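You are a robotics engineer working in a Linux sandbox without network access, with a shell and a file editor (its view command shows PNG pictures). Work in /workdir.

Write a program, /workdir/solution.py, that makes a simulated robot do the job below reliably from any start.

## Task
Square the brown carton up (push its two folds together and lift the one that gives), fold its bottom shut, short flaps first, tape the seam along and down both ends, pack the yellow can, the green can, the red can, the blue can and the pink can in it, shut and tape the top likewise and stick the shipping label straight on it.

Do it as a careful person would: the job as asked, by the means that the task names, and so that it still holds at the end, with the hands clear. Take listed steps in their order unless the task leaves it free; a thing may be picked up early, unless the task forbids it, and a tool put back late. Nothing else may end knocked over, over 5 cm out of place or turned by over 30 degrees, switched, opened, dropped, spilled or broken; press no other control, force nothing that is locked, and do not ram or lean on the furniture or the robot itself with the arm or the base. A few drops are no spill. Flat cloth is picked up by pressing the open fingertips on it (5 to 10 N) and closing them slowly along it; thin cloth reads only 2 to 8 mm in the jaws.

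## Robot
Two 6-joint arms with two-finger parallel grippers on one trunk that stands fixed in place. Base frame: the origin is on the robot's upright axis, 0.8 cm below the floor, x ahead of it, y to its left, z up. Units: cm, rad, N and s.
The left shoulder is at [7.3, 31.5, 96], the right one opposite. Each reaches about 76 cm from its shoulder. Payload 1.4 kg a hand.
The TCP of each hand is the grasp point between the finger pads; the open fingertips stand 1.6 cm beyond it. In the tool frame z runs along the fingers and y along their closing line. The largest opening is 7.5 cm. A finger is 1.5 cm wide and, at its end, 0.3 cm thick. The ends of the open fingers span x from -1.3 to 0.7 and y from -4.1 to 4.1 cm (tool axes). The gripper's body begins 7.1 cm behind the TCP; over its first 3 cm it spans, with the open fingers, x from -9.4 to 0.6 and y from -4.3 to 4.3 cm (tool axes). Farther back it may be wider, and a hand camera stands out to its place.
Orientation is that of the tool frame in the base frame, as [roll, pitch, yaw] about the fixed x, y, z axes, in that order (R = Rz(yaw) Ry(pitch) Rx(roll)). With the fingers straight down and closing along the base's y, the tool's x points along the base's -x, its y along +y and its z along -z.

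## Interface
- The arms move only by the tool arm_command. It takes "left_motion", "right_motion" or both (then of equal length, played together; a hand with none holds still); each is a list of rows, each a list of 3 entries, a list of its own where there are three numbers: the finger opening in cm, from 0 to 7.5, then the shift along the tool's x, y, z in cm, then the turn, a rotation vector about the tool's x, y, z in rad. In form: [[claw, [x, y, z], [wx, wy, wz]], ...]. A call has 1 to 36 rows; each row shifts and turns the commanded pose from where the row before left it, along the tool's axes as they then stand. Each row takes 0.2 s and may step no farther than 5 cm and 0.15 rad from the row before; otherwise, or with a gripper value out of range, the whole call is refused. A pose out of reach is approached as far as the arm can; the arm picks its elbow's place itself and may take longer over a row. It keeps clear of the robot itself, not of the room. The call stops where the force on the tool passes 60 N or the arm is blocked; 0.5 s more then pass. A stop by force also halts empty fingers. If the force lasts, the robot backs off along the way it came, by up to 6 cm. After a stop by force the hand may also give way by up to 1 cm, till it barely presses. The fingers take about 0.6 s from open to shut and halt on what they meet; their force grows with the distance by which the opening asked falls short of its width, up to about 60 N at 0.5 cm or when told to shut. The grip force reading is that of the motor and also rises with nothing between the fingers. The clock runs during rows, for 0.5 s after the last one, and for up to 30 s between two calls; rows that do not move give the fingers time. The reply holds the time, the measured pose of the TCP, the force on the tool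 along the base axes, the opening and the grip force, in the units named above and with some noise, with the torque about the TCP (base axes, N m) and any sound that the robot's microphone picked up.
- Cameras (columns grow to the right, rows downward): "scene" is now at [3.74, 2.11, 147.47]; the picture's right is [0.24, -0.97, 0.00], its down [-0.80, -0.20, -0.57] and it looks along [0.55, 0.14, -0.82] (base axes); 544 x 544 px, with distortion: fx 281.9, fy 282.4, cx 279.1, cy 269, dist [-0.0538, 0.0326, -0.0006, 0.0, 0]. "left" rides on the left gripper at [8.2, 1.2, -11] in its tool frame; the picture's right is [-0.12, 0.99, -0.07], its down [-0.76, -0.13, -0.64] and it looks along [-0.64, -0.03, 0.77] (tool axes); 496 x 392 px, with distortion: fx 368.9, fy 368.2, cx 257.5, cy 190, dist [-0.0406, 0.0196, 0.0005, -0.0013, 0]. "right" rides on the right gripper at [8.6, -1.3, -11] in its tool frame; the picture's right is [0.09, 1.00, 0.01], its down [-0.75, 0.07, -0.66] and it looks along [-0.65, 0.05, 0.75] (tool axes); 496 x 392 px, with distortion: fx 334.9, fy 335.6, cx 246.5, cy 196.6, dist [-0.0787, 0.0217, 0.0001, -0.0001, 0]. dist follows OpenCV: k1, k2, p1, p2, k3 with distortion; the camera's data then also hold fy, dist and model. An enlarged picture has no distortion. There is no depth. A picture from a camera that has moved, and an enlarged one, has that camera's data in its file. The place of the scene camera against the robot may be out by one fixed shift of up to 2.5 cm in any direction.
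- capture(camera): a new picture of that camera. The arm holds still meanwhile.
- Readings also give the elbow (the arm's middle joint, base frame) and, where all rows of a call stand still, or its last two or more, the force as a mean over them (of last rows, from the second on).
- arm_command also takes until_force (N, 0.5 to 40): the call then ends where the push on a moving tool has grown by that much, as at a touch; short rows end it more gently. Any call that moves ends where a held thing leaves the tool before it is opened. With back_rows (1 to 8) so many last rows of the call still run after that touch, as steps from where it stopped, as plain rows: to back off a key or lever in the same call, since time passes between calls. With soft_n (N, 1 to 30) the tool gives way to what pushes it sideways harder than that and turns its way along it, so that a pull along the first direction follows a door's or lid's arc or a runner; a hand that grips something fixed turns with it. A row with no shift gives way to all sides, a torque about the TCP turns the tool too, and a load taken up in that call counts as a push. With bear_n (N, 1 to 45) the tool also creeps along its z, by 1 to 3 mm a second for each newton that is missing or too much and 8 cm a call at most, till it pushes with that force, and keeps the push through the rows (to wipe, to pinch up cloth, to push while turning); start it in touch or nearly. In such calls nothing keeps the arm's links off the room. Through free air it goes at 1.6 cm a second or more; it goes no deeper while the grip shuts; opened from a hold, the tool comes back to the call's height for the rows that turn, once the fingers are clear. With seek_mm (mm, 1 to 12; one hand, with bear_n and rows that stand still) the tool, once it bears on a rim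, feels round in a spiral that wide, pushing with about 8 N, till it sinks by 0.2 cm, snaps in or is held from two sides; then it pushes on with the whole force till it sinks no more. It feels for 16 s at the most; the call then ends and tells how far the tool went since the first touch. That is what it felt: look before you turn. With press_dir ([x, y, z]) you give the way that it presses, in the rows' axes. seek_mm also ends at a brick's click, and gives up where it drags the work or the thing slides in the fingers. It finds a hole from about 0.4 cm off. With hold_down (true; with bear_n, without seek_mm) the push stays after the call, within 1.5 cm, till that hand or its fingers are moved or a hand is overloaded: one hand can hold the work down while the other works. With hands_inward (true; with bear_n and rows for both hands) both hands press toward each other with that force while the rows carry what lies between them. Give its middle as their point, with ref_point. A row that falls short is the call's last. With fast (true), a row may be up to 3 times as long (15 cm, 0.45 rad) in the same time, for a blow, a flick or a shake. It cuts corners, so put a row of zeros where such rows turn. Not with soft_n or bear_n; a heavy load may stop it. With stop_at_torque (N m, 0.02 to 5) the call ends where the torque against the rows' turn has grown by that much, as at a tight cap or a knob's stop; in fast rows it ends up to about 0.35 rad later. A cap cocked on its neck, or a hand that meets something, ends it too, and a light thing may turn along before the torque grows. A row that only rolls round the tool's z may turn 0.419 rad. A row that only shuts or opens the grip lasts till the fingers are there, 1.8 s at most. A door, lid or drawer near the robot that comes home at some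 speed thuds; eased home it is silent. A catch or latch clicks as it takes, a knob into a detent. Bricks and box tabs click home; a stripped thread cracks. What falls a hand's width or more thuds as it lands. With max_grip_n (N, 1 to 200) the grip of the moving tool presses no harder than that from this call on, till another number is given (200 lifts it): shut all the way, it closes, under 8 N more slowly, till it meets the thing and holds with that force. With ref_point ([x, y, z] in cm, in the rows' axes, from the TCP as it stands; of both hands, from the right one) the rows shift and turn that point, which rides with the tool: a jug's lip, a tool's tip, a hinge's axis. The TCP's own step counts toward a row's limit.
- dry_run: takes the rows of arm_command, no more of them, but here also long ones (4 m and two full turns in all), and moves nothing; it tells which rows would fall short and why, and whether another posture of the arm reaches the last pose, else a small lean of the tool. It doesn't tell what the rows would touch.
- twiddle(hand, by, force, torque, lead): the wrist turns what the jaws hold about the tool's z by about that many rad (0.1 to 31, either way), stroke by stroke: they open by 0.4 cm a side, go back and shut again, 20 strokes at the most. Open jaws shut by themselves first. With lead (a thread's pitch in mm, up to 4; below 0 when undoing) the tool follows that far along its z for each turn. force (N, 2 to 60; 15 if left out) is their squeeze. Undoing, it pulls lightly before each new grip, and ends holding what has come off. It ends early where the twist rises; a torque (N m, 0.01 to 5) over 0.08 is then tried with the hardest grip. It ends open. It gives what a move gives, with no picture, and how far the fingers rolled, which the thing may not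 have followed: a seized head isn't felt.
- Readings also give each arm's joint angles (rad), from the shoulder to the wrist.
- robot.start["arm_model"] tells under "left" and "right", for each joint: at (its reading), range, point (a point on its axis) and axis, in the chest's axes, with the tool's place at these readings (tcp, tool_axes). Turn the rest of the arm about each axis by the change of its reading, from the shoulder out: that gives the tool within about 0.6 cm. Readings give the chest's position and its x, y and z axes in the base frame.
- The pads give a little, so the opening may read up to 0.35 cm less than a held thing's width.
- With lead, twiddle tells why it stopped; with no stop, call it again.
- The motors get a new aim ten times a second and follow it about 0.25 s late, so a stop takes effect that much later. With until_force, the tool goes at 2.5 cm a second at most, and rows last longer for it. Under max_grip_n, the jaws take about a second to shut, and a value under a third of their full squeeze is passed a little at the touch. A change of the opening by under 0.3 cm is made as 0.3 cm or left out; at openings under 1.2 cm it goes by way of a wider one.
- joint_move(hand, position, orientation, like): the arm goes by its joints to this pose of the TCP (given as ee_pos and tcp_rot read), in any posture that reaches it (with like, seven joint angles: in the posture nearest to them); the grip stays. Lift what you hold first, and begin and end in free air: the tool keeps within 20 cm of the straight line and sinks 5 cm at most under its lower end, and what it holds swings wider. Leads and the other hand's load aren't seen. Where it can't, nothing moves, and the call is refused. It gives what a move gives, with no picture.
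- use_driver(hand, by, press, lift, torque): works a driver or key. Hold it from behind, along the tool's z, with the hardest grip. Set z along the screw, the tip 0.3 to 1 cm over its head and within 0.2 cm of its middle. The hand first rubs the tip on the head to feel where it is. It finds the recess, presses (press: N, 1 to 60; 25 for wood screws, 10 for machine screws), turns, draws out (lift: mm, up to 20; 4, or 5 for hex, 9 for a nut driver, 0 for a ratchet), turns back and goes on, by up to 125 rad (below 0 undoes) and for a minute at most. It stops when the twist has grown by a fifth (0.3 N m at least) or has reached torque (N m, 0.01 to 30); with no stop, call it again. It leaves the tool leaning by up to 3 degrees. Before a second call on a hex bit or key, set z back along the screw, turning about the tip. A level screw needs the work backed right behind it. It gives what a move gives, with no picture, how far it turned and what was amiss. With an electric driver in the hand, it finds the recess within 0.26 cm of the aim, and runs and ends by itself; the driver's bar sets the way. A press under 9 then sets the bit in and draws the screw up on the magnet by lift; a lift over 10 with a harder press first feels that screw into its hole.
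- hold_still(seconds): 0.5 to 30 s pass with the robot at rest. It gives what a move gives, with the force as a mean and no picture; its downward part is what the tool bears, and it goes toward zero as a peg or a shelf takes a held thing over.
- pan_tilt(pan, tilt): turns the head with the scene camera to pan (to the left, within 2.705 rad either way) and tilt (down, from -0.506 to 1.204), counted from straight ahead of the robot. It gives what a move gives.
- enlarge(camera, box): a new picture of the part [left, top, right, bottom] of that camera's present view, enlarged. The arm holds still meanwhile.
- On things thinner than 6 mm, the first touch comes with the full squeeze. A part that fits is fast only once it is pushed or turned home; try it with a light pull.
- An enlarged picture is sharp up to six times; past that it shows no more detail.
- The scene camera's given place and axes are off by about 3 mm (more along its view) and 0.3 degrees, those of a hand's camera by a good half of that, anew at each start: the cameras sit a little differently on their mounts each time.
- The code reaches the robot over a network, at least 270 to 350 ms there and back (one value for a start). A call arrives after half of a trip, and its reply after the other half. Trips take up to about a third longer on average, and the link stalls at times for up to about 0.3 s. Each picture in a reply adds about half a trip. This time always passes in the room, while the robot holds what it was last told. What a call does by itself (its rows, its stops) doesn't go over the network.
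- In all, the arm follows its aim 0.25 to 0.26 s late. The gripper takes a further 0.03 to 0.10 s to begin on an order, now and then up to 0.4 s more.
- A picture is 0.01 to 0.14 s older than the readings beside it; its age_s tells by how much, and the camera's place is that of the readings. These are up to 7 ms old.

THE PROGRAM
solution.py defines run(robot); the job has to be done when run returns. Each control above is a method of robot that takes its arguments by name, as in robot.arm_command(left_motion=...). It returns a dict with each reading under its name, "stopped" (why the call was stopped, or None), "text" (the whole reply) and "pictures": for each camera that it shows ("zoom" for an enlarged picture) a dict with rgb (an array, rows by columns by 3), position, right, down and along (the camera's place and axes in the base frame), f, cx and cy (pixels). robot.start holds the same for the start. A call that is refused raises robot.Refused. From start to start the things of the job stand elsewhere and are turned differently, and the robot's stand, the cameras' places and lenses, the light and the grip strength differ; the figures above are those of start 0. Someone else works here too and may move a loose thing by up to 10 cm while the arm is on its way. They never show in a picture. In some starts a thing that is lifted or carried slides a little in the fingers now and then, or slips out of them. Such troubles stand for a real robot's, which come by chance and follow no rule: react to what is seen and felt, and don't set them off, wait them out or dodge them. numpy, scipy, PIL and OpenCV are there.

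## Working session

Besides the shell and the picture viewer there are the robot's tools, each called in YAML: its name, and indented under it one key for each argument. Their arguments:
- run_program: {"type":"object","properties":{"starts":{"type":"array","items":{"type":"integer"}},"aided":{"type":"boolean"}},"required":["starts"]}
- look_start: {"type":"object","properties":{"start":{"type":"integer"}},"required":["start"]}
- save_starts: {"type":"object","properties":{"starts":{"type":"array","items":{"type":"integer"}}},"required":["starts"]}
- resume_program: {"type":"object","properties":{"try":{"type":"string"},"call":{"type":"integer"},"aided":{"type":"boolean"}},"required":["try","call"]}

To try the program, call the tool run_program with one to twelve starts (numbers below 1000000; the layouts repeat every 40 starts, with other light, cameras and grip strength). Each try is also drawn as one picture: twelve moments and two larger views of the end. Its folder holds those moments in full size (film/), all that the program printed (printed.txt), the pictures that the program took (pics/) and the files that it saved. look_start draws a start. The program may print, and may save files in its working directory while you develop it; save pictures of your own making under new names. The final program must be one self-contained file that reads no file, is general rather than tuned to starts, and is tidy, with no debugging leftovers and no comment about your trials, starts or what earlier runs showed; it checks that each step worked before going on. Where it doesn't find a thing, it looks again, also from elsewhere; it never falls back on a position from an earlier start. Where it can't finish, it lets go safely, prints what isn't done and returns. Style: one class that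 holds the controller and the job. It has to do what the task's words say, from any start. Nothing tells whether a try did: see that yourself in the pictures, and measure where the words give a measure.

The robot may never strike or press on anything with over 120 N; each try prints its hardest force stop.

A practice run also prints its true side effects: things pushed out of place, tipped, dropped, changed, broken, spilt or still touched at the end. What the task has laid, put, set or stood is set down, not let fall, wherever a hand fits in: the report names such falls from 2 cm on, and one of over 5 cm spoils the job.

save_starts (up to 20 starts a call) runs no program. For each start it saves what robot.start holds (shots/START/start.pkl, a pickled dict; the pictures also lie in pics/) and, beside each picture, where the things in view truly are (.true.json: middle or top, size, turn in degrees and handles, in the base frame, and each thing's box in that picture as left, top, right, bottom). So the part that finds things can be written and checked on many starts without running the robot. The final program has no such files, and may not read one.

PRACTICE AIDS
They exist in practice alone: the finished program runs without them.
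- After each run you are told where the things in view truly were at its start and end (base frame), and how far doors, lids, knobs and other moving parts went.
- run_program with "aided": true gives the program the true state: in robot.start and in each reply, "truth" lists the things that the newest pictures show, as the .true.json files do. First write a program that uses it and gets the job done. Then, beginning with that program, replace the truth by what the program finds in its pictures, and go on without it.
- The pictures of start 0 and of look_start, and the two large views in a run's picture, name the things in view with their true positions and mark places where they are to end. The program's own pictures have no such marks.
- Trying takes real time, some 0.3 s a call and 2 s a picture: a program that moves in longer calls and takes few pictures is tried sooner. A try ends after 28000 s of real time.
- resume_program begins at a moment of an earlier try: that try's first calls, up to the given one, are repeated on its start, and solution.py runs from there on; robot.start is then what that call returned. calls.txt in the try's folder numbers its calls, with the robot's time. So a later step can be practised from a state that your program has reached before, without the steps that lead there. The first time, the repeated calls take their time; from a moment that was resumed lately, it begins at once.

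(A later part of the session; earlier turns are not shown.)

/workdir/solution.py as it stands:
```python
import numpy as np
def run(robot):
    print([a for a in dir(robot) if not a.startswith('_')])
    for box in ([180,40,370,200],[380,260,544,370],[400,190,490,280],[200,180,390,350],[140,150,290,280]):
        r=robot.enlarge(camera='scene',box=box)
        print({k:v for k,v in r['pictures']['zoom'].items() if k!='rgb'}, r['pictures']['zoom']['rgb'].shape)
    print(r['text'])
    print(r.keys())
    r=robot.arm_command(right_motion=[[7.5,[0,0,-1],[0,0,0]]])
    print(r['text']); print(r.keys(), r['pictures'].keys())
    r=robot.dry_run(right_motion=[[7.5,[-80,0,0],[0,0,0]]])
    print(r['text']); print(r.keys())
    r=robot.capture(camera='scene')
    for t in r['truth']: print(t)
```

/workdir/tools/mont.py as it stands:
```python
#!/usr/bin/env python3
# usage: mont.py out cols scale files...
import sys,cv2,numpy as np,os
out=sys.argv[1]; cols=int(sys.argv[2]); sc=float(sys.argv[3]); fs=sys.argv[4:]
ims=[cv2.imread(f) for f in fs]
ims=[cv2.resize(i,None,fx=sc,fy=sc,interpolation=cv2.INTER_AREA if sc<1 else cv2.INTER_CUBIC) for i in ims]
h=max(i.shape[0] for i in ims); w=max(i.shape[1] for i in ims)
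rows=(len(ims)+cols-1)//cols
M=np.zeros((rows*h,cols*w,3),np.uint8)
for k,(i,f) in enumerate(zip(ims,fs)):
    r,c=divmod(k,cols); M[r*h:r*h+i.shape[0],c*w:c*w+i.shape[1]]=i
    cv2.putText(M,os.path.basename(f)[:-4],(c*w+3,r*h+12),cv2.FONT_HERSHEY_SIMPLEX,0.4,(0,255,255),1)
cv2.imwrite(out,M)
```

```bash
cd /workdir; mkdir -p exp; cat > lib0.py <<'E'
import numpy as np, cv2, pickle, base64, json
from scipy.spatial.transform import Rotation
np.set_printoptions(precision=2,suppress=True,linewidth=170)
SIDE={'left':-1.0,'right':1.0}
HANDS=('left','right')
LO=np.array([-2.583,-1.536,0.035,-1.536,0.035,-2.059]); HI=np.array([3.019,2.059,3.054,1.536,3.107,2.059])
X,Y,Z=np.eye(3)
def V(*a): return np.array(a,float)
def unit(v):
    v=np.asarray(v,float); return v/np.linalg.norm(v)
def rot(axis,a): return Rotation.from_rotvec(unit(axis)*a).as_matrix()
def rvec(R): return Rotation.from_matrix(R).as_rotvec()
def rmat(v): return Rotation.from_rotvec(v).as_matrix()
rad=np.radians; deg=np.degrees
def frame(z,x=None,y=None):
    z=unit(z)
    if x is not None:
        x=unit(x-z*(z@x)); return np.c_[x,np.cross(z,x),z]
    y=unit(y-z*(z@y)); return np.c_[np.cross(y,z),y,z]
def fk(h,q,links=False):
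    s=SIDE[h]; R=rot(Z,s*q[0]); p0=V(6,-30*s,96)+R@V(2,0,0)
    R=R@rot(Y,q[1]); p1=p0+R@V(0,0,26.4)
    R=R@rot(Y,q[2]); p2=p1+R@V(-6,0,24.5)
    R=R@rot(Y,q[3]); p3=p2+R@V(0,0,7.4)
    R=R@rot(X,s*(q[4]-np.pi/2))@rot(Z,s*q[5]); p=p3+R@V(4.4,0,16.63)
    if links: return p,R,[p0,p1,p2,p3]
    return p,R
def ik(h,p,R):
    """joint angles and margin (rad) to the nearest limit; negative when out of reach"""
    s=SIDE[h]; w=p-R@V(4.4,0,16.63)-V(6,-30*s,96)
    a=np.arctan2(w[1],w[0]); ca,sa=np.cos(a),np.sin(a)
    M=np.array([[ca,sa,0],[-sa,ca,0],[0,0,1]])@R
    b=np.arcsin(np.clip(-M[1,2],-1,1)); pitch=np.arctan2(M[0,2],M[2,2]); roll=np.arctan2(M[1,0],M[1,1])
    if pitch<-0.5: pitch+=2*np.pi
    r=np.hypot(w[0],w[1])-2-7.4*np.sin(pitch); z=w[2]-7.4*np.cos(pitch)
    l1,l2=26.4,25.224; d=np.hypot(r,z); c=(d*d-l1*l1-l2*l2)/(2*l1*l2)
    e=np.arccos(np.clip(c,-1,1)); q1=np.arctan2(r,z)-np.arctan2(l2*np.sin(e),l1+l2*np.cos(e)); q2=e+0.2402
    q=V(s*a,q1,q2,pitch-q1-q2,np.pi/2+s*b,s*roll)
    return q,min((q-LO).min(),(HI-q).min(),(l1+l2-d)/10)
def project(c,P):
    d=np.asarray(P,float)-c['position']; w=d@c['along']; x=d@c['right']/w; y=d@c['down']/w
    k1,k2,p1,p2,k3=c.get('dist',[0]*5); r2=x*x+y*y; g=1+r2*(k1+r2*(k2+r2*k3))
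    return np.stack([c['cx']+c['f']*(x*g+2*p1*x*y+p2*(r2+2*x*x)),c['cy']+c.get('fy',c['f'])*(y*g+p1*(r2+2*y*y)+2*p2*x*y)],-1)
def rays(c,uv):
    uv=np.asarray(uv,float); K=np.array([[c['f'],0,c['cx']],[0,c.get('fy',c['f']),c['cy']],[0,0,1]])
    n=cv2.undistortPoints(uv.reshape(-1,1,2),K,np.array(c.get('dist',[0]*5),float)).reshape(uv.shape)
    return n[...,:1]*np.array(c['right'])+n[...,1:]*np.array(c['down'])+np.array(c['along'])
def on_plane(c,uv,z):
    d=rays(c,uv); return np.array(c['position'])+d*((z-c['position'][2])/d[...,2:])
class Base:
    def __init__(s,robot,state=None):
        s.robot=robot; s.r=dict(robot.start); s.n=0
        s.cmd={h:s.pose(h) for h in HANDS}; s.claw={h:7.5 for h in HANDS}
        s.scene=None
        if 'scene' in s.r.get('pictures',{}): s.scene={k:v for k,v in s.r['pictures']['scene'].items() if k!='rgb'}
        if state: s.__dict__.update(state)
    def log(s,*a):
        with open('log.txt','a') as f: print(f'[{s.n}]',*a,file=f)
    def save(s,tag=''):
        pickle.dump({k:v for k,v in s.__dict__.items() if k not in('robot','r')},open(f'state_{s.n}.pkl','wb')); s.log('CHECKPOINT',tag)
    def call(s,name,**kw):
        s.n+=1
        r=getattr(s.robot,name)(**kw); s.r.update(r)
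        if r.get('stopped'): s.log('STOP',r['stopped'])
        for k in r:
            if 'sound' in k or 'heard' in k: s.log('SOUND',k,r[k])
        if r.get('truth') and r.get('pictures'): json.dump(r['truth'],open(f'truth_{s.n:03d}.json','w'))
        return r
    def pose(s,h): return V(*s.r[h+'_ee_pos']),Rotation.from_euler('xyz',s.r[h+'_tcp_rot']).as_matrix()
    def joints(s,h): return np.delete(s.r[h+'_joint angles'],2)
    def force(s,h): return V(*s.r[h+'_ft_force'])
    def show(s,tag='',hands=HANDS):
        for h in hands:
            p,R=s.pose(h); c,C=s.cmd[h]
            s.log(tag,h[0],'p',p,'err',p-c,'rot',deg(rvec(R@C.T)).round(1),'F',s.force(h),'open',s.r[h+'_opening'],s.r[h+'_gripper_force'])
    def play(s,paths,**kw):
        """paths: hand -> list of (p,R,claw)"""
        n=max(len(v) for v in paths.values())
        paths={h:v+[v[-1]]*(n-len(v)) for h,v in paths.items()}
        for i in range(0,n,36):
            args={}
            for h,v in paths.items():
                rows=[]; p0,R0=s.cmd[h]
                for p,R,c in v[i:i+36]:
                    rows.append([float(c),(R0.T@(p-p0)).tolist(),rvec(R0.T@R).tolist()]); p0,R0=p,R
                args[h+'_motion']=rows; s.cmd[h]=(p0,R0); s.claw[h]=c
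            r=s.call('arm_command',**args,**kw)
            if r['stopped']:
                for h in paths: s.cmd[h]=s.pose(h)
                return r
        return r
    def line(s,a,b,n,c0,c1):
        w=rvec(a[1].T@b[1])
        return [(a[0]+(b[0]-a[0])*t,a[1]@rmat(w*t),c0+(c1-c0)*t) for t in np.arange(1,n+1)/n]
    def go(s,left=None,right=None,v=3.0,w=0.13,hold=0,**kw):
        """each: list of (p,R[,claw]) waypoints or one"""
        W={h:(t if isinstance(t,list) else [t]) for h,t in (('left',left),('right',right)) if t is not None}
        m=max(len(t) for t in W.values()); cur={h:(*s.cmd[h],s.claw[h]) for h in W}; paths={h:[] for h in W}
        for k in range(m):
            nxt={}
            for h,t in W.items():
                t=t[min(k,len(t)-1)]
                nxt[h]=(cur[h][0] if t[0] is None else np.asarray(t[0],float),cur[h][1] if t[1] is None else t[1],t[2] if len(t)>2 else cur[h][2])
            n=max(1,*[int(np.ceil(max(np.linalg.norm(nxt[h][0]-cur[h][0])/v,np.linalg.norm(rvec(cur[h][1].T@nxt[h][1]))/w)-1e-6)) for h in W])
            for h in W: paths[h]+=s.line(cur[h],nxt[h],n,nxt[h][2],nxt[h][2])
            cur=nxt
        for h in W: paths[h]+=[paths[h][-1]]*hold
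        return s.play(paths,**kw)
    def goj(s,left=None,right=None,v=4.0,w=0.13,**kw):
        T={h:t for h,t in (('left',left),('right',right)) if t is not None}; Q={}
        for h,t in T.items():
            q1,m=ik(h,np.asarray(t[0],float),t[1]); Q[h]=(ik(h,*s.cmd[h])[0],q1)
            if m<0: s.log('UNREACHABLE',h,q1,m)
        n=2
        while True:
            paths={h:[fk(h,a+(b-a)*t) for t in np.arange(n+1)/n] for h,(a,b) in Q.items()}
            if all(np.linalg.norm(b[0]-a[0])<v and np.linalg.norm(rvec(a[1].T@b[1]))<w for P in paths.values() for a,b in zip(P,P[1:])): break
            n+=1
        return s.play({h:[(p,R,T[h][2] if len(T[h])>2 else s.claw[h]) for p,R in P[1:]] for h,P in paths.items()},**kw)
    def cap(s,cam='scene'):
        c=s.call('capture',camera=cam)['pictures'][cam]
        if cam=='scene': s.scene={k:v for k,v in c.items() if k!='rgb'}
        return c
    def zoom(s,P,half):
        u=project(s.scene,P); r=half*s.scene['f']/((np.asarray(P)-s.scene['position'])@s.scene['along'])
        u=np.clip(u,r,544-r)
        return s.call('enlarge',camera='scene',box=[int(u[0]-r),int(u[1]-r),int(u[0]+r),int(u[1]+r)])['pictures']['zoom']
    def truth(s): return {t['name']:t for t in s.r.get('truth',[])}
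DOWN=np.diag([-1.,1,-1])
E
cat > tools/mk.py <<'E'
#!/usr/bin/env python3
# mk.py exp/file.py [runs/xxx call]  -> solution.py  (experiment on top of lib0.py)
import sys,base64,glob,re
src=open(sys.argv[1]).read()
src=re.sub(r'^#include (\S+)$',lambda m:open('/workdir/'+m.group(1)).read(),src,flags=re.M)
st='STATE=None\n'
if len(sys.argv)>2:
    d=glob.glob('/workdir/runs/'+sys.argv[2]+'*')[0]
    st='STATE=pickle.loads(base64.b64decode(%r))\n'%base64.b64encode(open(f'{d}/state_{sys.argv[3]}.pkl','rb').read()).decode(); print(d)
code=open('/workdir/lib0.py').read()+st+src
compile(code,'s','exec'); open('/workdir/solution.py','w').write(code)
E
chmod +x tools/mk.py
cat > exp/e01.py <<'E'
def run(robot):
    s=Base(robot,STATE); R=('right',)
    s.show('start')
    for i in range(3): s.go(right=(None,None)); s.show('zero',R)
    for i in range(6): s.go(right=(s.cmd['right'][0]+V(0,0.15,0),None)); s.show('small',R)
    s.go(right=(V(35,-22,90),DOWN,0)); s.show('far',R)
    s.go(right=(None,None),hold=5); s.show('hold',R)
    s.cap('right'); s.cap()
    for z in (80,76,75,74.5,74,73.5,73,72,71,70):
        s.go(right=(V(35,-22,z),DOWN,0),v=1,hold=2); s.show('z%.1f'%z,R)
    s.zoom(V(35,-22,74),8)
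    s.go(right=(V(35,-22,80),DOWN,0),v=1,hold=2); s.show('up',R)
    r=s.go(right=(V(35,-22,70),DOWN,0),v=0.5,until_force=6); s.show('touch',R); s.log(r['text'])
    s.go(right=(None,None),hold=2); s.show('zero',R)
    s.go(right=(V(35,-22,80),DOWN,0),v=1,hold=2); s.show('up',R)
    for d in (V(5,0,0),V(-5,0,0),V(0,5,0),V(0,-5,0),V(0,0,5),V(0,0,-5)):
        s.go(right=(s.cmd['right'][0]+d,None),v=1,hold=2); s.show(str(d),R)
    for b in ([195,55,285,145],[275,65,365,155],[195,110,285,200],[265,110,355,200]):
        s.call('enlarge',camera='scene',box=b)
E
tools/mk.py exp/e01.py
```

```text
(no output)
```

run_program:
  starts: [5]
  aided: true

```text
start 5: the program ran to its end; ended at 57 s after 38 calls; force stops 0; side effects: none; picture: runs/004_start5/film.png
truly, at the start (base frame, cm): brown carton middle [37.8, 4.3, 73.3], turned -36.0 degrees; yellow can middle [59.3, 34.1, 77.7], turned -52.0 degrees; brown carton inside top [34.9, 0.3, 81.0], turned -36.0 degrees; green can middle [55.3, 25.5, 77.7], turned 121.0 degrees; red can middle [58.0, 10.5, 77.7], turned 145.0 degrees; blue can middle [32.6, 46.6, 77.7], turned -113.0 degrees; pink can middle [41.3, 21.9, 77.7], turned -26.0 degrees; shipping label middle [50.1, -35.6, 80.6], turned -124.0 degrees; red tape gun middle [31.1, -38.6, 76.0], turned -80.0 degrees; brown carton left top flap middle [40.7, 13.4, 73.9], turned to 0.0 degrees (shut 90.0, open 0.0); label feeder middle [52.2, -37.0, 76.9], turned -124.0 degrees; brown carton front top flap middle [43.4, 11.9, 73.3], turned to 0.0 degrees (shut 90.0, open 0.0); brown carton left wall middle [35.4, 6.1, 73.9], turned to 2.0 degrees (shut 90.0, open 0.0); brown carton left bottom flap middle [30.1, -1.1, 73.9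], turned to 0.0 degrees (shut 90.0, open 0.0); brown carton front bottom flap middle [32.3, -3.2, 73.3], turned to 0.0 degrees (shut 90.0, open 0.0); brown carton back bottom flap middle [44.4, -12.1, 74.2], turned to 0.0 degrees (shut 90.0, open 0.0)
truly, at the end (base frame, cm): brown carton middle [37.8, 4.3, 73.3], turned -36.0 degrees; yellow can middle [59.3, 34.1, 77.7], turned -52.0 degrees; brown carton inside top [34.9, 0.3, 81.0], turned -36.0 degrees; green can middle [55.3, 25.5, 77.7], turned 121.0 degrees; red can middle [58.0, 10.5, 77.7], turned 145.0 degrees; blue can middle [32.6, 46.6, 77.7], turned -113.0 degrees; pink can middle [41.3, 21.9, 77.7], turned -26.0 degrees; shipping label middle [50.1, -35.6, 80.6], turned -124.0 degrees; brown carton back bottom flap middle [44.4, -12.1, 74.2], turned to 0.0 degrees (shut 90.0, open 0.0); brown carton right bottom flap middle [47.0, -13.6, 73.5], turned to -0.0 degrees (shut 90.0, open 0.0); brown carton front bottom flap middle [32.3, -3.2, 73.3], turned to 0.0 degrees (shut 90.0, open 0.0); red tape gun middle [31.1, -38.6, 76.0], turned -80.0 degrees; brown carton left bottom flap middle [30.1, -1.1, 73.9], turned to 0.0 degrees (shut 90.0, open 0.0); brown carton back wall middle [49.9, -4.5, 74.2], turned to 178.0 degrees (shut 90.0, open 0.0); label feeder middle [52.2, -37.0, 76.9], turned -124.0 degrees; brown carton left wall middle [35.4, 6.1, 73.9], turned to 2.0 degrees (shut 90.0, open 0.0)
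truly, parts that move: brown carton left top flap turns from 90 (shut) to 0 (open) degrees: 0 at the start, 0 to 0 on the way, 0 at the end; brown carton front top flap turns from 90 (shut) to 0 (open) degrees: 0 at the start, 0 to 0 on the way, 0 at the end; brown carton left wall turns from 90 (shut) to 0 (open) degrees: 2 at the start, 2 to 2 on the way, 2 at the end; brown carton left bottom flap turns from 90 (shut) to 0 (open) degrees: 0 at the start, 0 to 0 on the way, 0 at the end; brown carton front bottom flap turns from 90 (shut) to 0 (open) degrees: 0 at the start, 0 to 0 on the way, 0 at the end; brown carton back bottom flap turns from 90 (shut) to 0 (open) degrees: 0 at the start, 0 to 0 on the way, 0 at the end; brown carton right bottom flap turns from 90 (shut) to 0 (open) degrees: -0 at the start, -0 to -0 on the way, -0 at the end; brown carton back wall turns from 90 (shut) to 0 (open) degrees: 178 at the start, 178 to 178 on the way, 178 at the end
```

```bash
cd /workdir; d=$(ls -d runs/* | tail -1); ls $d; cat $d/log.txt | grep -v -e left_ -e chest
```

```text
calls.txt
film
film.png
log.txt
pics
printed.txt
solution.py
truth_012.json
truth_013.json
truth_024.json
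truth_035.json
truth_036.json
truth_037.json
truth_038.json
[0] start l p [29.02 26.65 98.64] err [0. 0. 0.] rot [0. 0. 0.] F [-0.3  0.3 -0.3] open 7.5 0.1
[0] start r p [ 29.73 -40.37  98.43] err [0. 0. 0.] rot [0. 0. 0.] F [-0.2  0.3  0.5] open 7.5 0.0
[1] zero r p [ 29.74 -40.36  98.43] err [0.01 0.01 0.  ] rot [0. 0. 0.] F [ 0.4  0.4 -0.2] open 7.5 0.0
[2] zero r p [ 29.74 -40.36  98.43] err [0.01 0.01 0.  ] rot [0. 0. 0.] F [-0.5  0.3 -0.5] open 7.5 0.0
[3] zero r p [ 29.74 -40.36  98.43] err [0.01 0.01 0.  ] rot [0. 0. 0.] F [-0.5  0.4  0. ] open 7.5 0.1
[4] small r p [ 29.76 -40.3   98.44] err [ 0.03 -0.08  0.01] rot [ 0.1 -0.   0.1] F [-0.2  0.2  0.1] open 7.5 0.0
[5] small r p [ 29.77 -40.22  98.43] err [ 0.04 -0.15  0.  ] rot [ 0.1 -0.   0.2] F [-0.1 -0.8  0.8] open 7.5 0.1
[6] small r p [ 29.83 -40.11  98.43] err [ 0.1  -0.19  0.  ] rot [ 0.1 -0.   0.2] F [ 2.5 -2.   1. ] open 7.5 0.2
[7] small r p [ 29.87 -39.98  98.43] err [ 0.14 -0.21  0.  ] rot [ 0.1 -0.   0.2] F [ 4.2 -3.2  2.8] open 7.5 0.2
[8] small r p [ 29.88 -39.79  98.38] err [ 0.15 -0.17 -0.05] rot [0.1 0.1 0.3] F [ 3.9 -1.5  2.1] open 7.5 0.0
[9] small r p [ 29.87 -39.63  98.33] err [ 0.14 -0.16 -0.1 ] rot [0.1 0.2 0.2] F [ 1.4 -2.4  0.4] open 7.5 0.0
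[10] far r p [ 34.57 -22.15  90.12] err [-0.43 -0.15  0.12] rot [-0.2  0.4  0.1] F [-3.6 -0.9 -1.5] open 0.0 40.3
[11] hold r p [ 34.57 -22.15  90.12] err [-0.43 -0.15  0.12] rot [-0.2  0.4  0.1] F [-4.1 -1.7 -0.9] open 0.0 39.9
[14] z80.0 r p [ 35.28 -21.93  80.47] err [0.28 0.07 0.47] rot [ 0.1 -0.8  0. ] F [0.5 0.6 1.3] open 0.0 40.2
[15] z76.0 r p [ 35.37 -21.88  76.49] err [0.37 0.12 0.49] rot [ 0.1 -0.7  0. ] F [ 0.9 -1.   1.4] open 0.0 39.6
[16] z75.0 r p [ 35.35 -21.88  75.47] err [0.35 0.12 0.47] rot [ 0.1 -0.7  0. ] F [-0.1  0.   0.9] open 0.0 40.4
[17] z74.5 r p [ 35.42 -21.89  74.96] err [0.42 0.11 0.46] rot [ 0.1 -0.8  0. ] F [1.7 0.2 1.8] open 0.0 40.2
[18] z74.0 r p [ 35.42 -21.9   74.65] err [0.42 0.1  0.65] rot [ 0.1 -0.8  0. ] F [ 0.4 -0.7  5.2] open 0.0 40.8
[19] z73.5 r p [ 35.41 -21.88  74.63] err [0.41 0.12 1.13] rot [ 0.1 -0.8  0. ] F [-2.  -1.6  7.6] open 0.0 39.8
[20] z73.0 r p [ 35.42 -21.9   74.6 ] err [0.42 0.1  1.6 ] rot [ 0.1 -0.8  0. ] F [-3.4 -1.5 10.6] open 0.0 39.6
[21] z72.0 r p [ 35.41 -21.8   74.57] err [0.41 0.2  2.57] rot [ 0.1 -0.4  0.1] F [-6.6 -3.  19.7] open 0.0 39.7
[22] z71.0 r p [ 35.42 -21.9   74.54] err [0.42 0.1  3.54] rot [-0.1 -0.1  0. ] F [-4.9 -2.2 26. ] open 0.0 40.3
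[23] z70.0 r p [ 35.38 -21.91  74.34] err [0.38 0.09 4.34] rot [-0.2  0.8  0. ] F [-3.8 -1.6 32.3] open 0.0 40.4
[25] up r p [ 34.54 -22.13  79.48] err [-0.46 -0.13 -0.52] rot [-0.2  1.   0. ] F [-0.6 -0.4 -2.7] open 0.0 39.8
[26] STOP stopped in row 14 (right hand): the force on the tool changed by as much as was asked; the commanded pose now lies on the row's line, as far along as the tool got
[26] touch r p [ 35.46 -21.91  74.68] err [0. 0. 0.] rot [0. 0. 0.] F [-0.6  0.5  0.8] open 0.0 39.8
[26] t: 37.8
right_ee_pos: [35.46, -21.91, 74.68]
right_tcp_rot: [3.138, 0.012, 3.14]
right_ft_force: [-0.6, 0.5, 0.8]
right_wrist_torque: [0.03, 0.06, -0.01]
right_opening: 0.0
right_gripper_force: 39.8
right_joint angles: [0.234, 0.627, 0.0, 2.014, 0.487, 1.571, 0.236]
right_elbow: [23.01, -25.9, 117.4]
right joints allow a turn about the tool's z of: [1.92, -2.443]
head pan, tilt: [0.113, 1.079]
stopped in row 14 (right hand): the force on the tool changed by as much as was asked; the commanded pose now lies on the row's line, as far along as the tool got
[27] zero r p [ 35.46 -21.91  74.67] err [ 0.    0.   -0.01] rot [0. 0. 0.] F [0.9 1.  0.8] open 0.0 40.2
[28] up r p [ 34.65 -22.09  79.59] err [-0.35 -0.09 -0.41] rot [-0.2  0.9 -0. ] F [-1.2 -0.3 -2.4] open 0.0 39.7
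[29] [5. 0. 0.] r p [ 39.88 -21.87  80.12] err [-0.12  0.13  0.12] rot [-0.  -0.2 -0.2] F [-5.8 -0.6  0. ] open 0.0 40.3
[30] [-5.  0.  0.] r p [ 34.93 -22.17  79.69] err [-0.07 -0.17 -0.31] rot [-0.2  0.9  0.3] F [ 4.4  0.8 -2.2] open 0.0 39.9
[31] [0. 5. 0.] r p [ 34.87 -17.1   80.06] err [-0.13 -0.1   0.06] rot [0.2 0.  0.3] F [-5.1 -2.1  0.7] open 0.0 39.8
[32] [ 0. -5.  0.] r p [ 34.88 -21.85  79.68] err [-0.12  0.15 -0.32] rot [-0.2  0.9 -0.2] F [ 4.3  1.6 -1.5] open 0.0 39.6
[33] [0. 0. 5.] r p [ 34.64 -22.03  84.35] err [-0.36 -0.03 -0.65] rot [-0.3  1.2 -0.2] F [ 0.1  0.6 -1.4] open 0.0 39.9
[34] [ 0.  0. -5.] r p [ 35.28 -21.79  80.48] err [0.28 0.21 0.48] rot [ 0.1 -0.5 -0.2] F [0.4 0.8 1.5] open 0.0 39.8
```

```bash
cd /workdir; d=$(ls -d runs/* | tail -1); tools/mont.py /tmp/a.png 3 1 $d/pics/0{24,35,36,37,38}_zoom.png $d/pics/012_right.png
```

```text
[ WARN:0@0.010] global loadsave.cpp:275 findDecoder imread_('runs/004_start5/pics/024_zoom.png'): can't open/read file: check file path/integrity
[ WARN:0@0.010] global loadsave.cpp:275 findDecoder imread_('runs/004_start5/pics/035_zoom.png'): can't open/read file: check file path/integrity
[ WARN:0@0.010] global loadsave.cpp:275 findDecoder imread_('runs/004_start5/pics/036_zoom.png'): can't open/read file: check file path/integrity
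[ WARN:0@0.010] global loadsave.cpp:275 findDecoder imread_('runs/004_start5/pics/037_zoom.png'): can't open/read file: check file path/integrity
[ WARN:0@0.010] global loadsave.cpp:275 findDecoder imread_('runs/004_start5/pics/038_zoom.png'): can't open/read file: check file path/integrity
[ WARN:0@0.010] global loadsave.cpp:275 findDecoder imread_('runs/004_start5/pics/012_right.png'): can't open/read file: check file path/integrity
Traceback (most recent call last):
  File "/workdir/tools/mont.py", line 6, in <module>
    ims=[cv2.resize(i,None,fx=sc,fy=sc,interpolation=cv2.INTER_AREA if sc<1 else cv2.INTER_CUBIC) for i in ims]
         ~~~~~~~~~~^^^^^^^^^^^^^^^^^^^^^^^^^^^^^^^^^^^^^^^^^^^^^^^^^^^^^^^^^^^^^^^^^^^^^^^^^^^^^^
cv2.error: OpenCV(4.12.0) /io/opencv/modules/imgproc/src/resize.cpp:4208: error: (-215:Assertion failed) !ssize.empty() in function 'resize'
```

View /tmp/a.png

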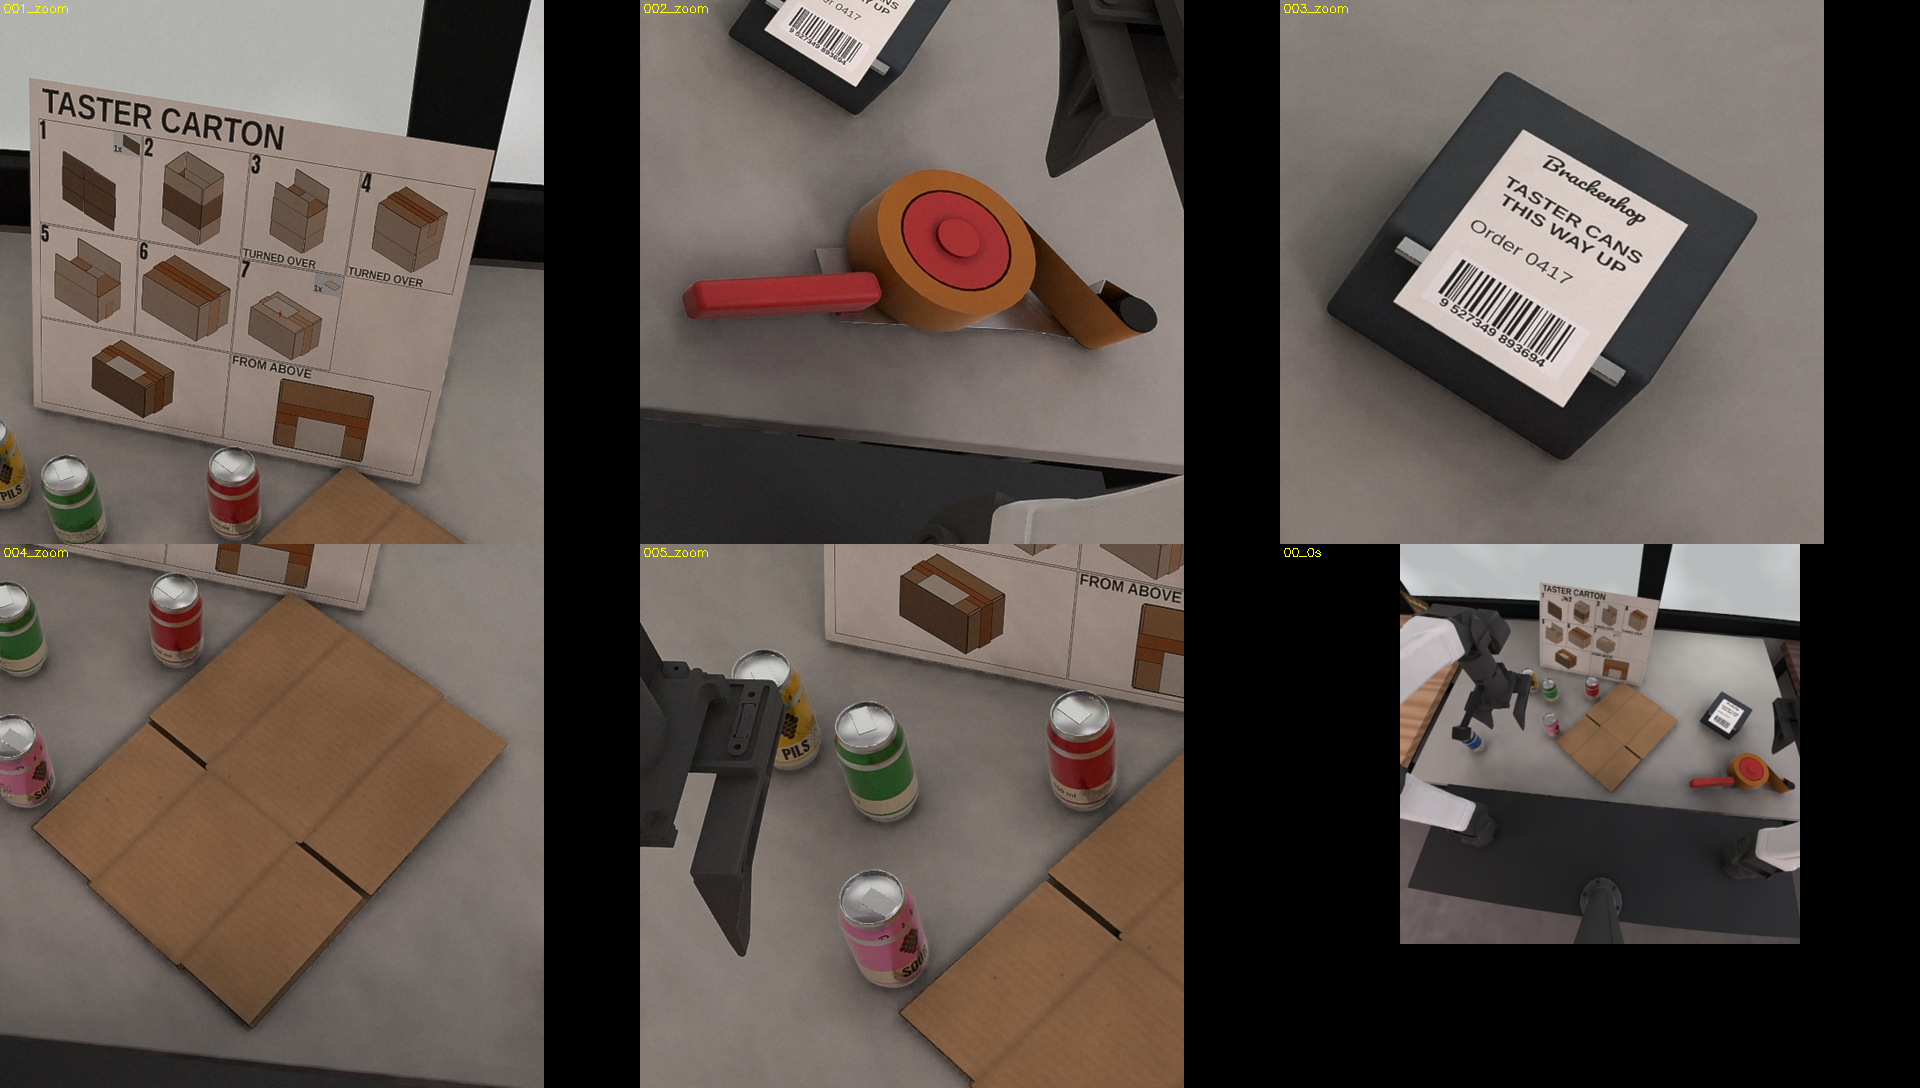

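```bash
cd /workdir; d=$(ls -d runs/* | tail -1); ls $d/pics | grep png | tr '\n' ' '; sed -i 's/^ims=\[cv2.imread/os.path.exists(out) and os.remove(out)\nims=[cv2.imread/' tools/mont.py; tools/mont.py /tmp/a.png 3 0.9 $(ls $d/pics/*zoom.png) $(ls $d/pics/*right.png|tail -1)
```

```text
000_left.png 000_right.png 000_scene.png 014_right.png 015_scene.png 029_zoom.png 043_zoom.png 044_zoom.png 046_zoom.png 047_zoom.png 
```

View /tmp/a.png

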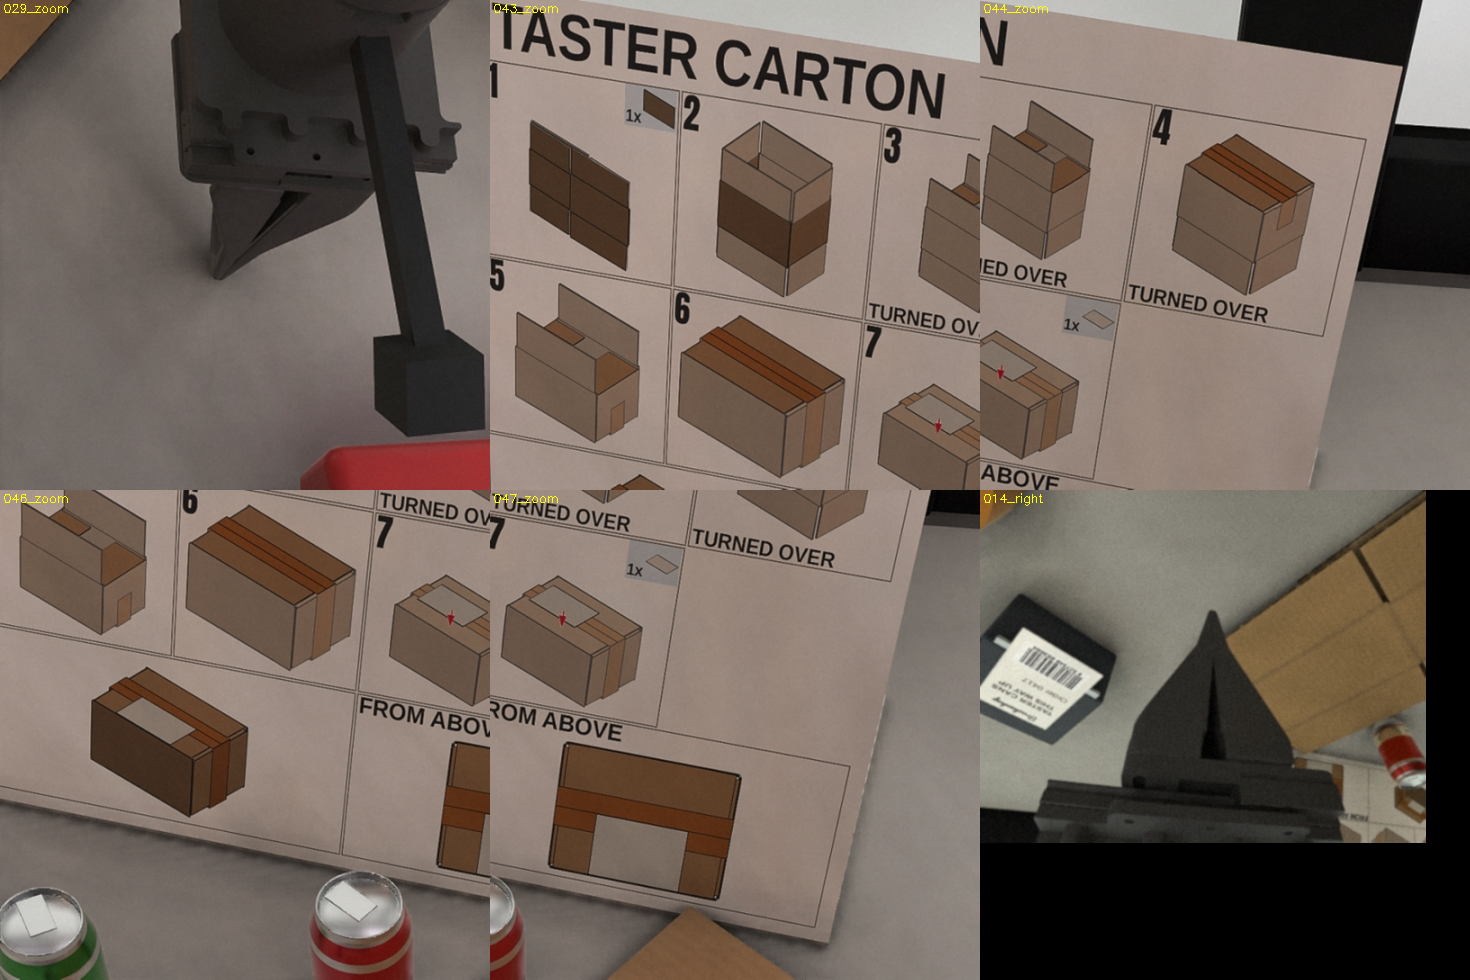

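```bash
cd /workdir; df -h . | tail -1; python3 - <<'E'
s=open('lib0.py').read()
s=s.replace("""        return r
    def pose""","""        for k,c in r.get('pictures',{}).items():
            cv2.imwrite(f'p{s.n:03d}{k[0]}.jpg',c['rgb'][...,::-1],[1,95]); pickle.dump(({a:b for a,b in c.items() if a!='rgb'},{h:s.pose(h) for h in HANDS}),open(f'p{s.n:03d}{k[0]}.pkl','wb'))
        return r
    def pose""")
s=s.replace("class Base:","""def rectify(c,o,ex,ey,w,h,res):
    j,i=np.meshgrid(np.arange(int(w*res)),np.arange(int(h*res)))
    uv=project(c,o+j[...,None]/res*ex+i[...,None]/res*ey).astype(np.float32)
    return cv2.remap(c['rgb'],uv[...,0],uv[...,1],cv2.INTER_LINEAR)
class Base:""")
open('lib0.py','w').write(s)
E
cat > tools/off.py <<'E'
import sys,glob,os; sys.path.insert(0,'/workdir')
from lib0 import *
def rundir(n=None):
    return sorted(glob.glob('/workdir/runs/*'),key=lambda d:int(os.path.basename(d).split('_')[0]))[-1] if n is None else glob.glob('/workdir/runs/%03d_*'%int(n))[0]
def loadpng(f):
    c={k:(np.array(v) if isinstance(v,list) else v) for k,v in json.load(open(f[:-4]+'.json')).items()}; c['rgb']=cv2.imread(f)[...,::-1].copy(); return c
def loadp(run,n):
    f=glob.glob(rundir(run)+'/p%03d?.jpg'%n)[0]; c,poses=pickle.load(open(f[:-4]+'.pkl','rb')); c['rgb']=cv2.imread(f)[...,::-1].copy(); c['poses']=poses; return c
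def grid(im,x0,y0,res,step=2,sy=1):
    im=im[...,::-1].copy(); h,w=im.shape[:2]; ov=im.copy()
    for x in range(int(np.ceil(x0/step))*step,int(x0+w/res)+1,step):
        u=int((x-x0)*res); cv2.line(ov,(u,0),(u,h),(255,255,0),1); [cv2.putText(a,str(x),(u+2,10),0,0.35,(0,255,255),1) for a in (im,ov)]
    for y in range(int(np.ceil(y0/step))*step,int(y0+h/res)+1,step):
        u=int((y-y0)*res); cv2.line(ov,(0,u),(w,u),(255,255,0),1); [cv2.putText(a,str(y*sy),(0,u-2),0,0.35,(0,255,255),1) for a in (im,ov)]
    return cv2.addWeighted(im,0.75,ov,0.25,0)
E
cat > /tmp/g.py <<'E'
import sys; sys.path.insert(0,'/workdir/tools')
from off import *
c=loadpng('runs/002_start5/pics/002_zoom.png')
ex=rot(Z,rad(-80))@X; ey=np.cross(Z,ex); ims=[]
for z in (78.6,73.3):
    o=V(31.1,-38.6,z)-18*ex+8*ey
    ims.append(grid(rectify(c,o,ex,-ey,38,17,25),-18,-8,25,sy=-1))
cv2.imwrite('/tmp/a.png',np.vstack(ims))
print((V(27.9,-29.7,0)-V(31.1,-38.6,0))@np.c_[ex,ey])
E
python3 /tmp/g.py
```

```text
/dev/vda        252G  1.5G   80G   2% /
[-9.32 -1.61]
```

View /tmp/a.png

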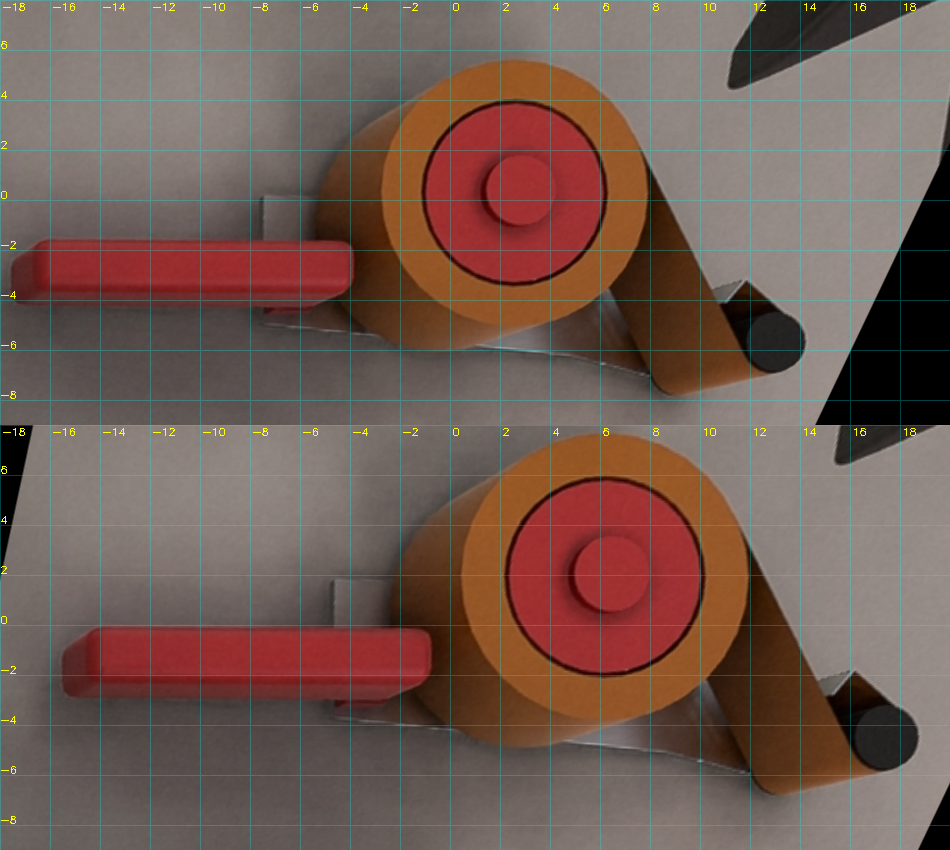

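```bash
cd /workdir; cat > exp/e02.py <<'E'
def run(robot):
    s=Base(robot,STATE); R=('right',); T=s.truth()
    g=T['red tape gun']; ex=rot(Z,rad(g['yaw']))@X; H=V(*g['handles'][0])
    s.goj(left=(V(22,45,100),DOWN))
    cam=s.scene['position']
    P=V(42,-5,108); d=unit(cam-P); zt=unit(np.cross(d,Z)); zt=zt if zt[1]>0 else -zt; zt=rot(d,rad(-35))@zt
    for Rr,c in ((frame(zt,x=-d),7.5),(frame(zt,x=-d),0),(frame(zt,y=d),0)):
        s.goj(right=(P,Rr,c)); s.show('view',R); s.zoom(P-8*zt-1*Rr[:,0],14)
    Rg=frame(-Z,x=ex)
    s.goj(right=(H+12*Z,Rg,5)); s.go(right=(H-0.7*Z+2*ex,Rg),v=2); s.go(right=(None,None,0)); s.show('grip',R); s.save()
    s.go(right=(H+12*Z+2*ex,Rg),v=1); s.show('lift',R); s.zoom(H+12*Z+10*ex,20); s.log(s.truth().get('red tape gun'))
    s.call('hold_still',seconds=2); s.show('still',R); s.log(s.r['right_wrist_torque'])
    s.goj(right=(V(36,-2,105),frame(unit(V(36,-20,105)-cam),x=-Y)),v=2,w=0.08); s.show('show',R)
    p,Rr=s.pose('right')
    s.zoom(p+10*Rr[:,0],18);s.log(s.truth().get('red tape gun')); s.zoom(p+20*Rr[:,0]+3*Rr[:,1],6)
E
tools/mk.py exp/e02.py
```

```text
(no output)
```

run_program:
  starts: [5]
  aided: true

```text
start 5: the program ran to its end; ended at 34 s after 16 calls; force stops 0; side effects: order gun is still touched; picture: runs/005_start5/film.png
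truly, at the start (base frame, cm): brown carton middle [37.8, 4.3, 73.3], turned -36.0 degrees; yellow can middle [59.3, 34.1, 77.7], turned -52.0 degrees; brown carton inside top [34.9, 0.3, 81.0], turned -36.0 degrees; green can middle [55.3, 25.5, 77.7], turned 121.0 degrees; red can middle [58.0, 10.5, 77.7], turned 145.0 degrees; blue can middle [32.6, 46.6, 77.7], turned -113.0 degrees; pink can middle [41.3, 21.9, 77.7], turned -26.0 degrees; shipping label middle [50.1, -35.6, 80.6], turned -124.0 degrees; red tape gun middle [31.1, -38.6, 76.0], turned -80.0 degrees; brown carton left top flap middle [40.7, 13.4, 73.9], turned to 0.0 degrees (shut 90.0, open 0.0); label feeder middle [52.2, -37.0, 76.9], turned -124.0 degrees; brown carton front top flap middle [43.4, 11.9, 73.3], turned to 0.0 degrees (shut 90.0, open 0.0); brown carton left wall middle [35.4, 6.1, 73.9], turned to 2.0 degrees (shut 90.0, open 0.0); brown carton left bottom flap middle [30.1, -1.1, 73.9], turned to 0.0 degrees (shut 90.0, open 0.0); brown carton front bottom flap middle [32.3, -3.2, 73.3], turned to 0.0 degrees (shut 90.0, open 0.0); brown carton back bottom flap middle [44.4, -12.1, 74.2], turned to 0.0 degrees (shut 90.0, open 0.0)
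truly, at the end (base frame, cm): brown carton middle [37.8, 4.3, 73.3], turned -36.0 degrees; yellow can middle [59.3, 34.1, 77.7], turned -52.0 degrees; brown carton inside top [34.9, 0.3, 81.0], turned -36.0 degrees; green can middle [55.3, 25.5, 77.7], turned 121.0 degrees; red can middle [58.0, 10.5, 77.7], turned 145.0 degrees; blue can middle [32.6, 46.6, 77.7], turned -113.0 degrees; pink can middle [41.3, 21.9, 77.7], turned -26.0 degrees; shipping label middle [50.1, -35.6, 80.6], turned -124.0 degrees; red tape gun middle [41.2, -21.7, 98.7], turned -97.0 degrees; brown carton back bottom flap middle [44.4, -12.1, 74.2], turned to 0.0 degrees (shut 90.0, open 0.0); brown carton back wall middle [49.9, -4.5, 74.2], turned to 178.0 degrees (shut 90.0, open 0.0); brown carton front bottom flap middle [32.3, -3.2, 73.3], turned to 0.0 degrees (shut 90.0, open 0.0); brown carton left bottom flap middle [30.1, -1.1, 73.9], turned to 0.0 degrees (shut 90.0, open 0.0); label feeder middle [52.2, -37.0, 76.9], turned -124.0 degrees; brown carton left wall middle [35.4, 6.1, 73.9], turned to 2.0 degrees (shut 90.0, open 0.0); brown carton back top flap middle [55.5, 3.0, 74.2], turned to 0.0 degrees (shut 90.0, open 0.0)
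truly, parts that move: brown carton left top flap turns from 90 (shut) to 0 (open) degrees: 0 at the start, 0 to 0 on the way, 0 at the end; brown carton front top flap turns from 90 (shut) to 0 (open) degrees: 0 at the start, 0 to 0 on the way, 0 at the end; brown carton left wall turns from 90 (shut) to 0 (open) degrees: 2 at the start, 2 to 2 on the way, 2 at the end; brown carton left bottom flap turns from 90 (shut) to 0 (open) degrees: 0 at the start, 0 to 0 on the way, 0 at the end; brown carton front bottom flap turns from 90 (shut) to 0 (open) degrees: 0 at the start, 0 to 0 on the way, 0 at the end; brown carton back bottom flap turns from 90 (shut) to 0 (open) degrees: 0 at the start, 0 to 0 on the way, 0 at the end; brown carton right bottom flap turns from 90 (shut) to 0 (open) degrees: -0 at the start, -0 to -0 on the way, -0 at the end; brown carton back wall turns from 90 (shut) to 0 (open) degrees: 178 at the start, 178 to 178 on the way, 178 at the end
```

```bash
cd /workdir; cat > tools/last.sh <<'E'
#!/bin/bash
ls -d /workdir/runs/* | sort -t/ -k4 -n | tail -1
E
chmod +x tools/last.sh; d=$(tools/last.sh); cat $d/log.txt; tools/mont.py /tmp/a.png 3 0.9 $d/p*.jpg
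```

```text
[1] UNREACHABLE right [ 0.49  0.19  2.61 -1.69  1.14 -0.49] -0.1573503104524272
[2] view r p [ 44.78  -6.12 106.76] err [ 2.78 -1.12 -1.24] rot [-1.5  6.1 -3.7] F [1.9 0.4 2. ] open 7.5 0.0
[3] UNREACHABLE right [ 0.49  0.19  2.61 -1.69  1.14 -0.49] -0.1573503104524272
[4] view r p [ 44.71  -6.05 106.71] err [ 2.71 -1.05 -1.29] rot [-1.6  6.  -3.6] F [ 3.  -0.3  0.8] open 0.0 40.0
[5] UNREACHABLE right [ 0.32  0.33  2.46 -1.73  0.99  1.18] -0.19473492500432177
[6] view r p [ 44.44  -5.8  106.57] err [ 2.44 -0.8  -1.43] rot [-6.6  0.9 -6.2] F [-0.8  0.5 -1.7] open 0.0 40.4
[10] grip r p [ 27.92 -34.21  77.48] err [-0.33 -2.54  2.18] rot [-5.7  0.2 -5.9] F [-1.1  0.8  2.7] open 2.19 52.0
[10] CHECKPOINT 
[11] lift r p [ 26.81 -32.68  88.83] err [-1.44 -1.01  0.83] rot [-4.8  3.7 -5.5] F [-1.6 -1.4 -7.7] open 2.19 51.2
[12] {'name': 'red tape gun', 'centre': [29.1, -37.3, 87.0], 'size': [30.7, 12.5, 5.8], 'yaw': -84.0, 'tilt': 4, 'foot_top_z': [83.2, 90.8], 'handles': [[26.4, -28.2, 87.4]]}
[13] still r p [ 26.86 -32.67  88.88] err [-1.39 -1.    0.88] rot [-4.8  3.6 -5.6] F [-0.3 -0.6 -7.2] open 2.19 52.1
[13] [0.18, 0.07, 0.06]
[13] UNREACHABLE right [ 1.06  0.76  0.72  1.71  2.32 -0.36] -0.17547278050322435
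[14] show r p [ 39.94 -16.47  98.63] err [  3.94 -14.47  -6.37] rot [-0.6 26.6 -4.8] F [-5.3 -5.1 -6.4] open 2.19 52.0
[15] {'name': 'red tape gun', 'centre': [41.2, -21.7, 98.7], 'size': [30.7, 12.5, 5.8], 'yaw': -97.0, 'tilt': 20, 'foot_top_z': [90.3, 107.0], 'handles': [[40.5, -12.7, 95.6]]}
```

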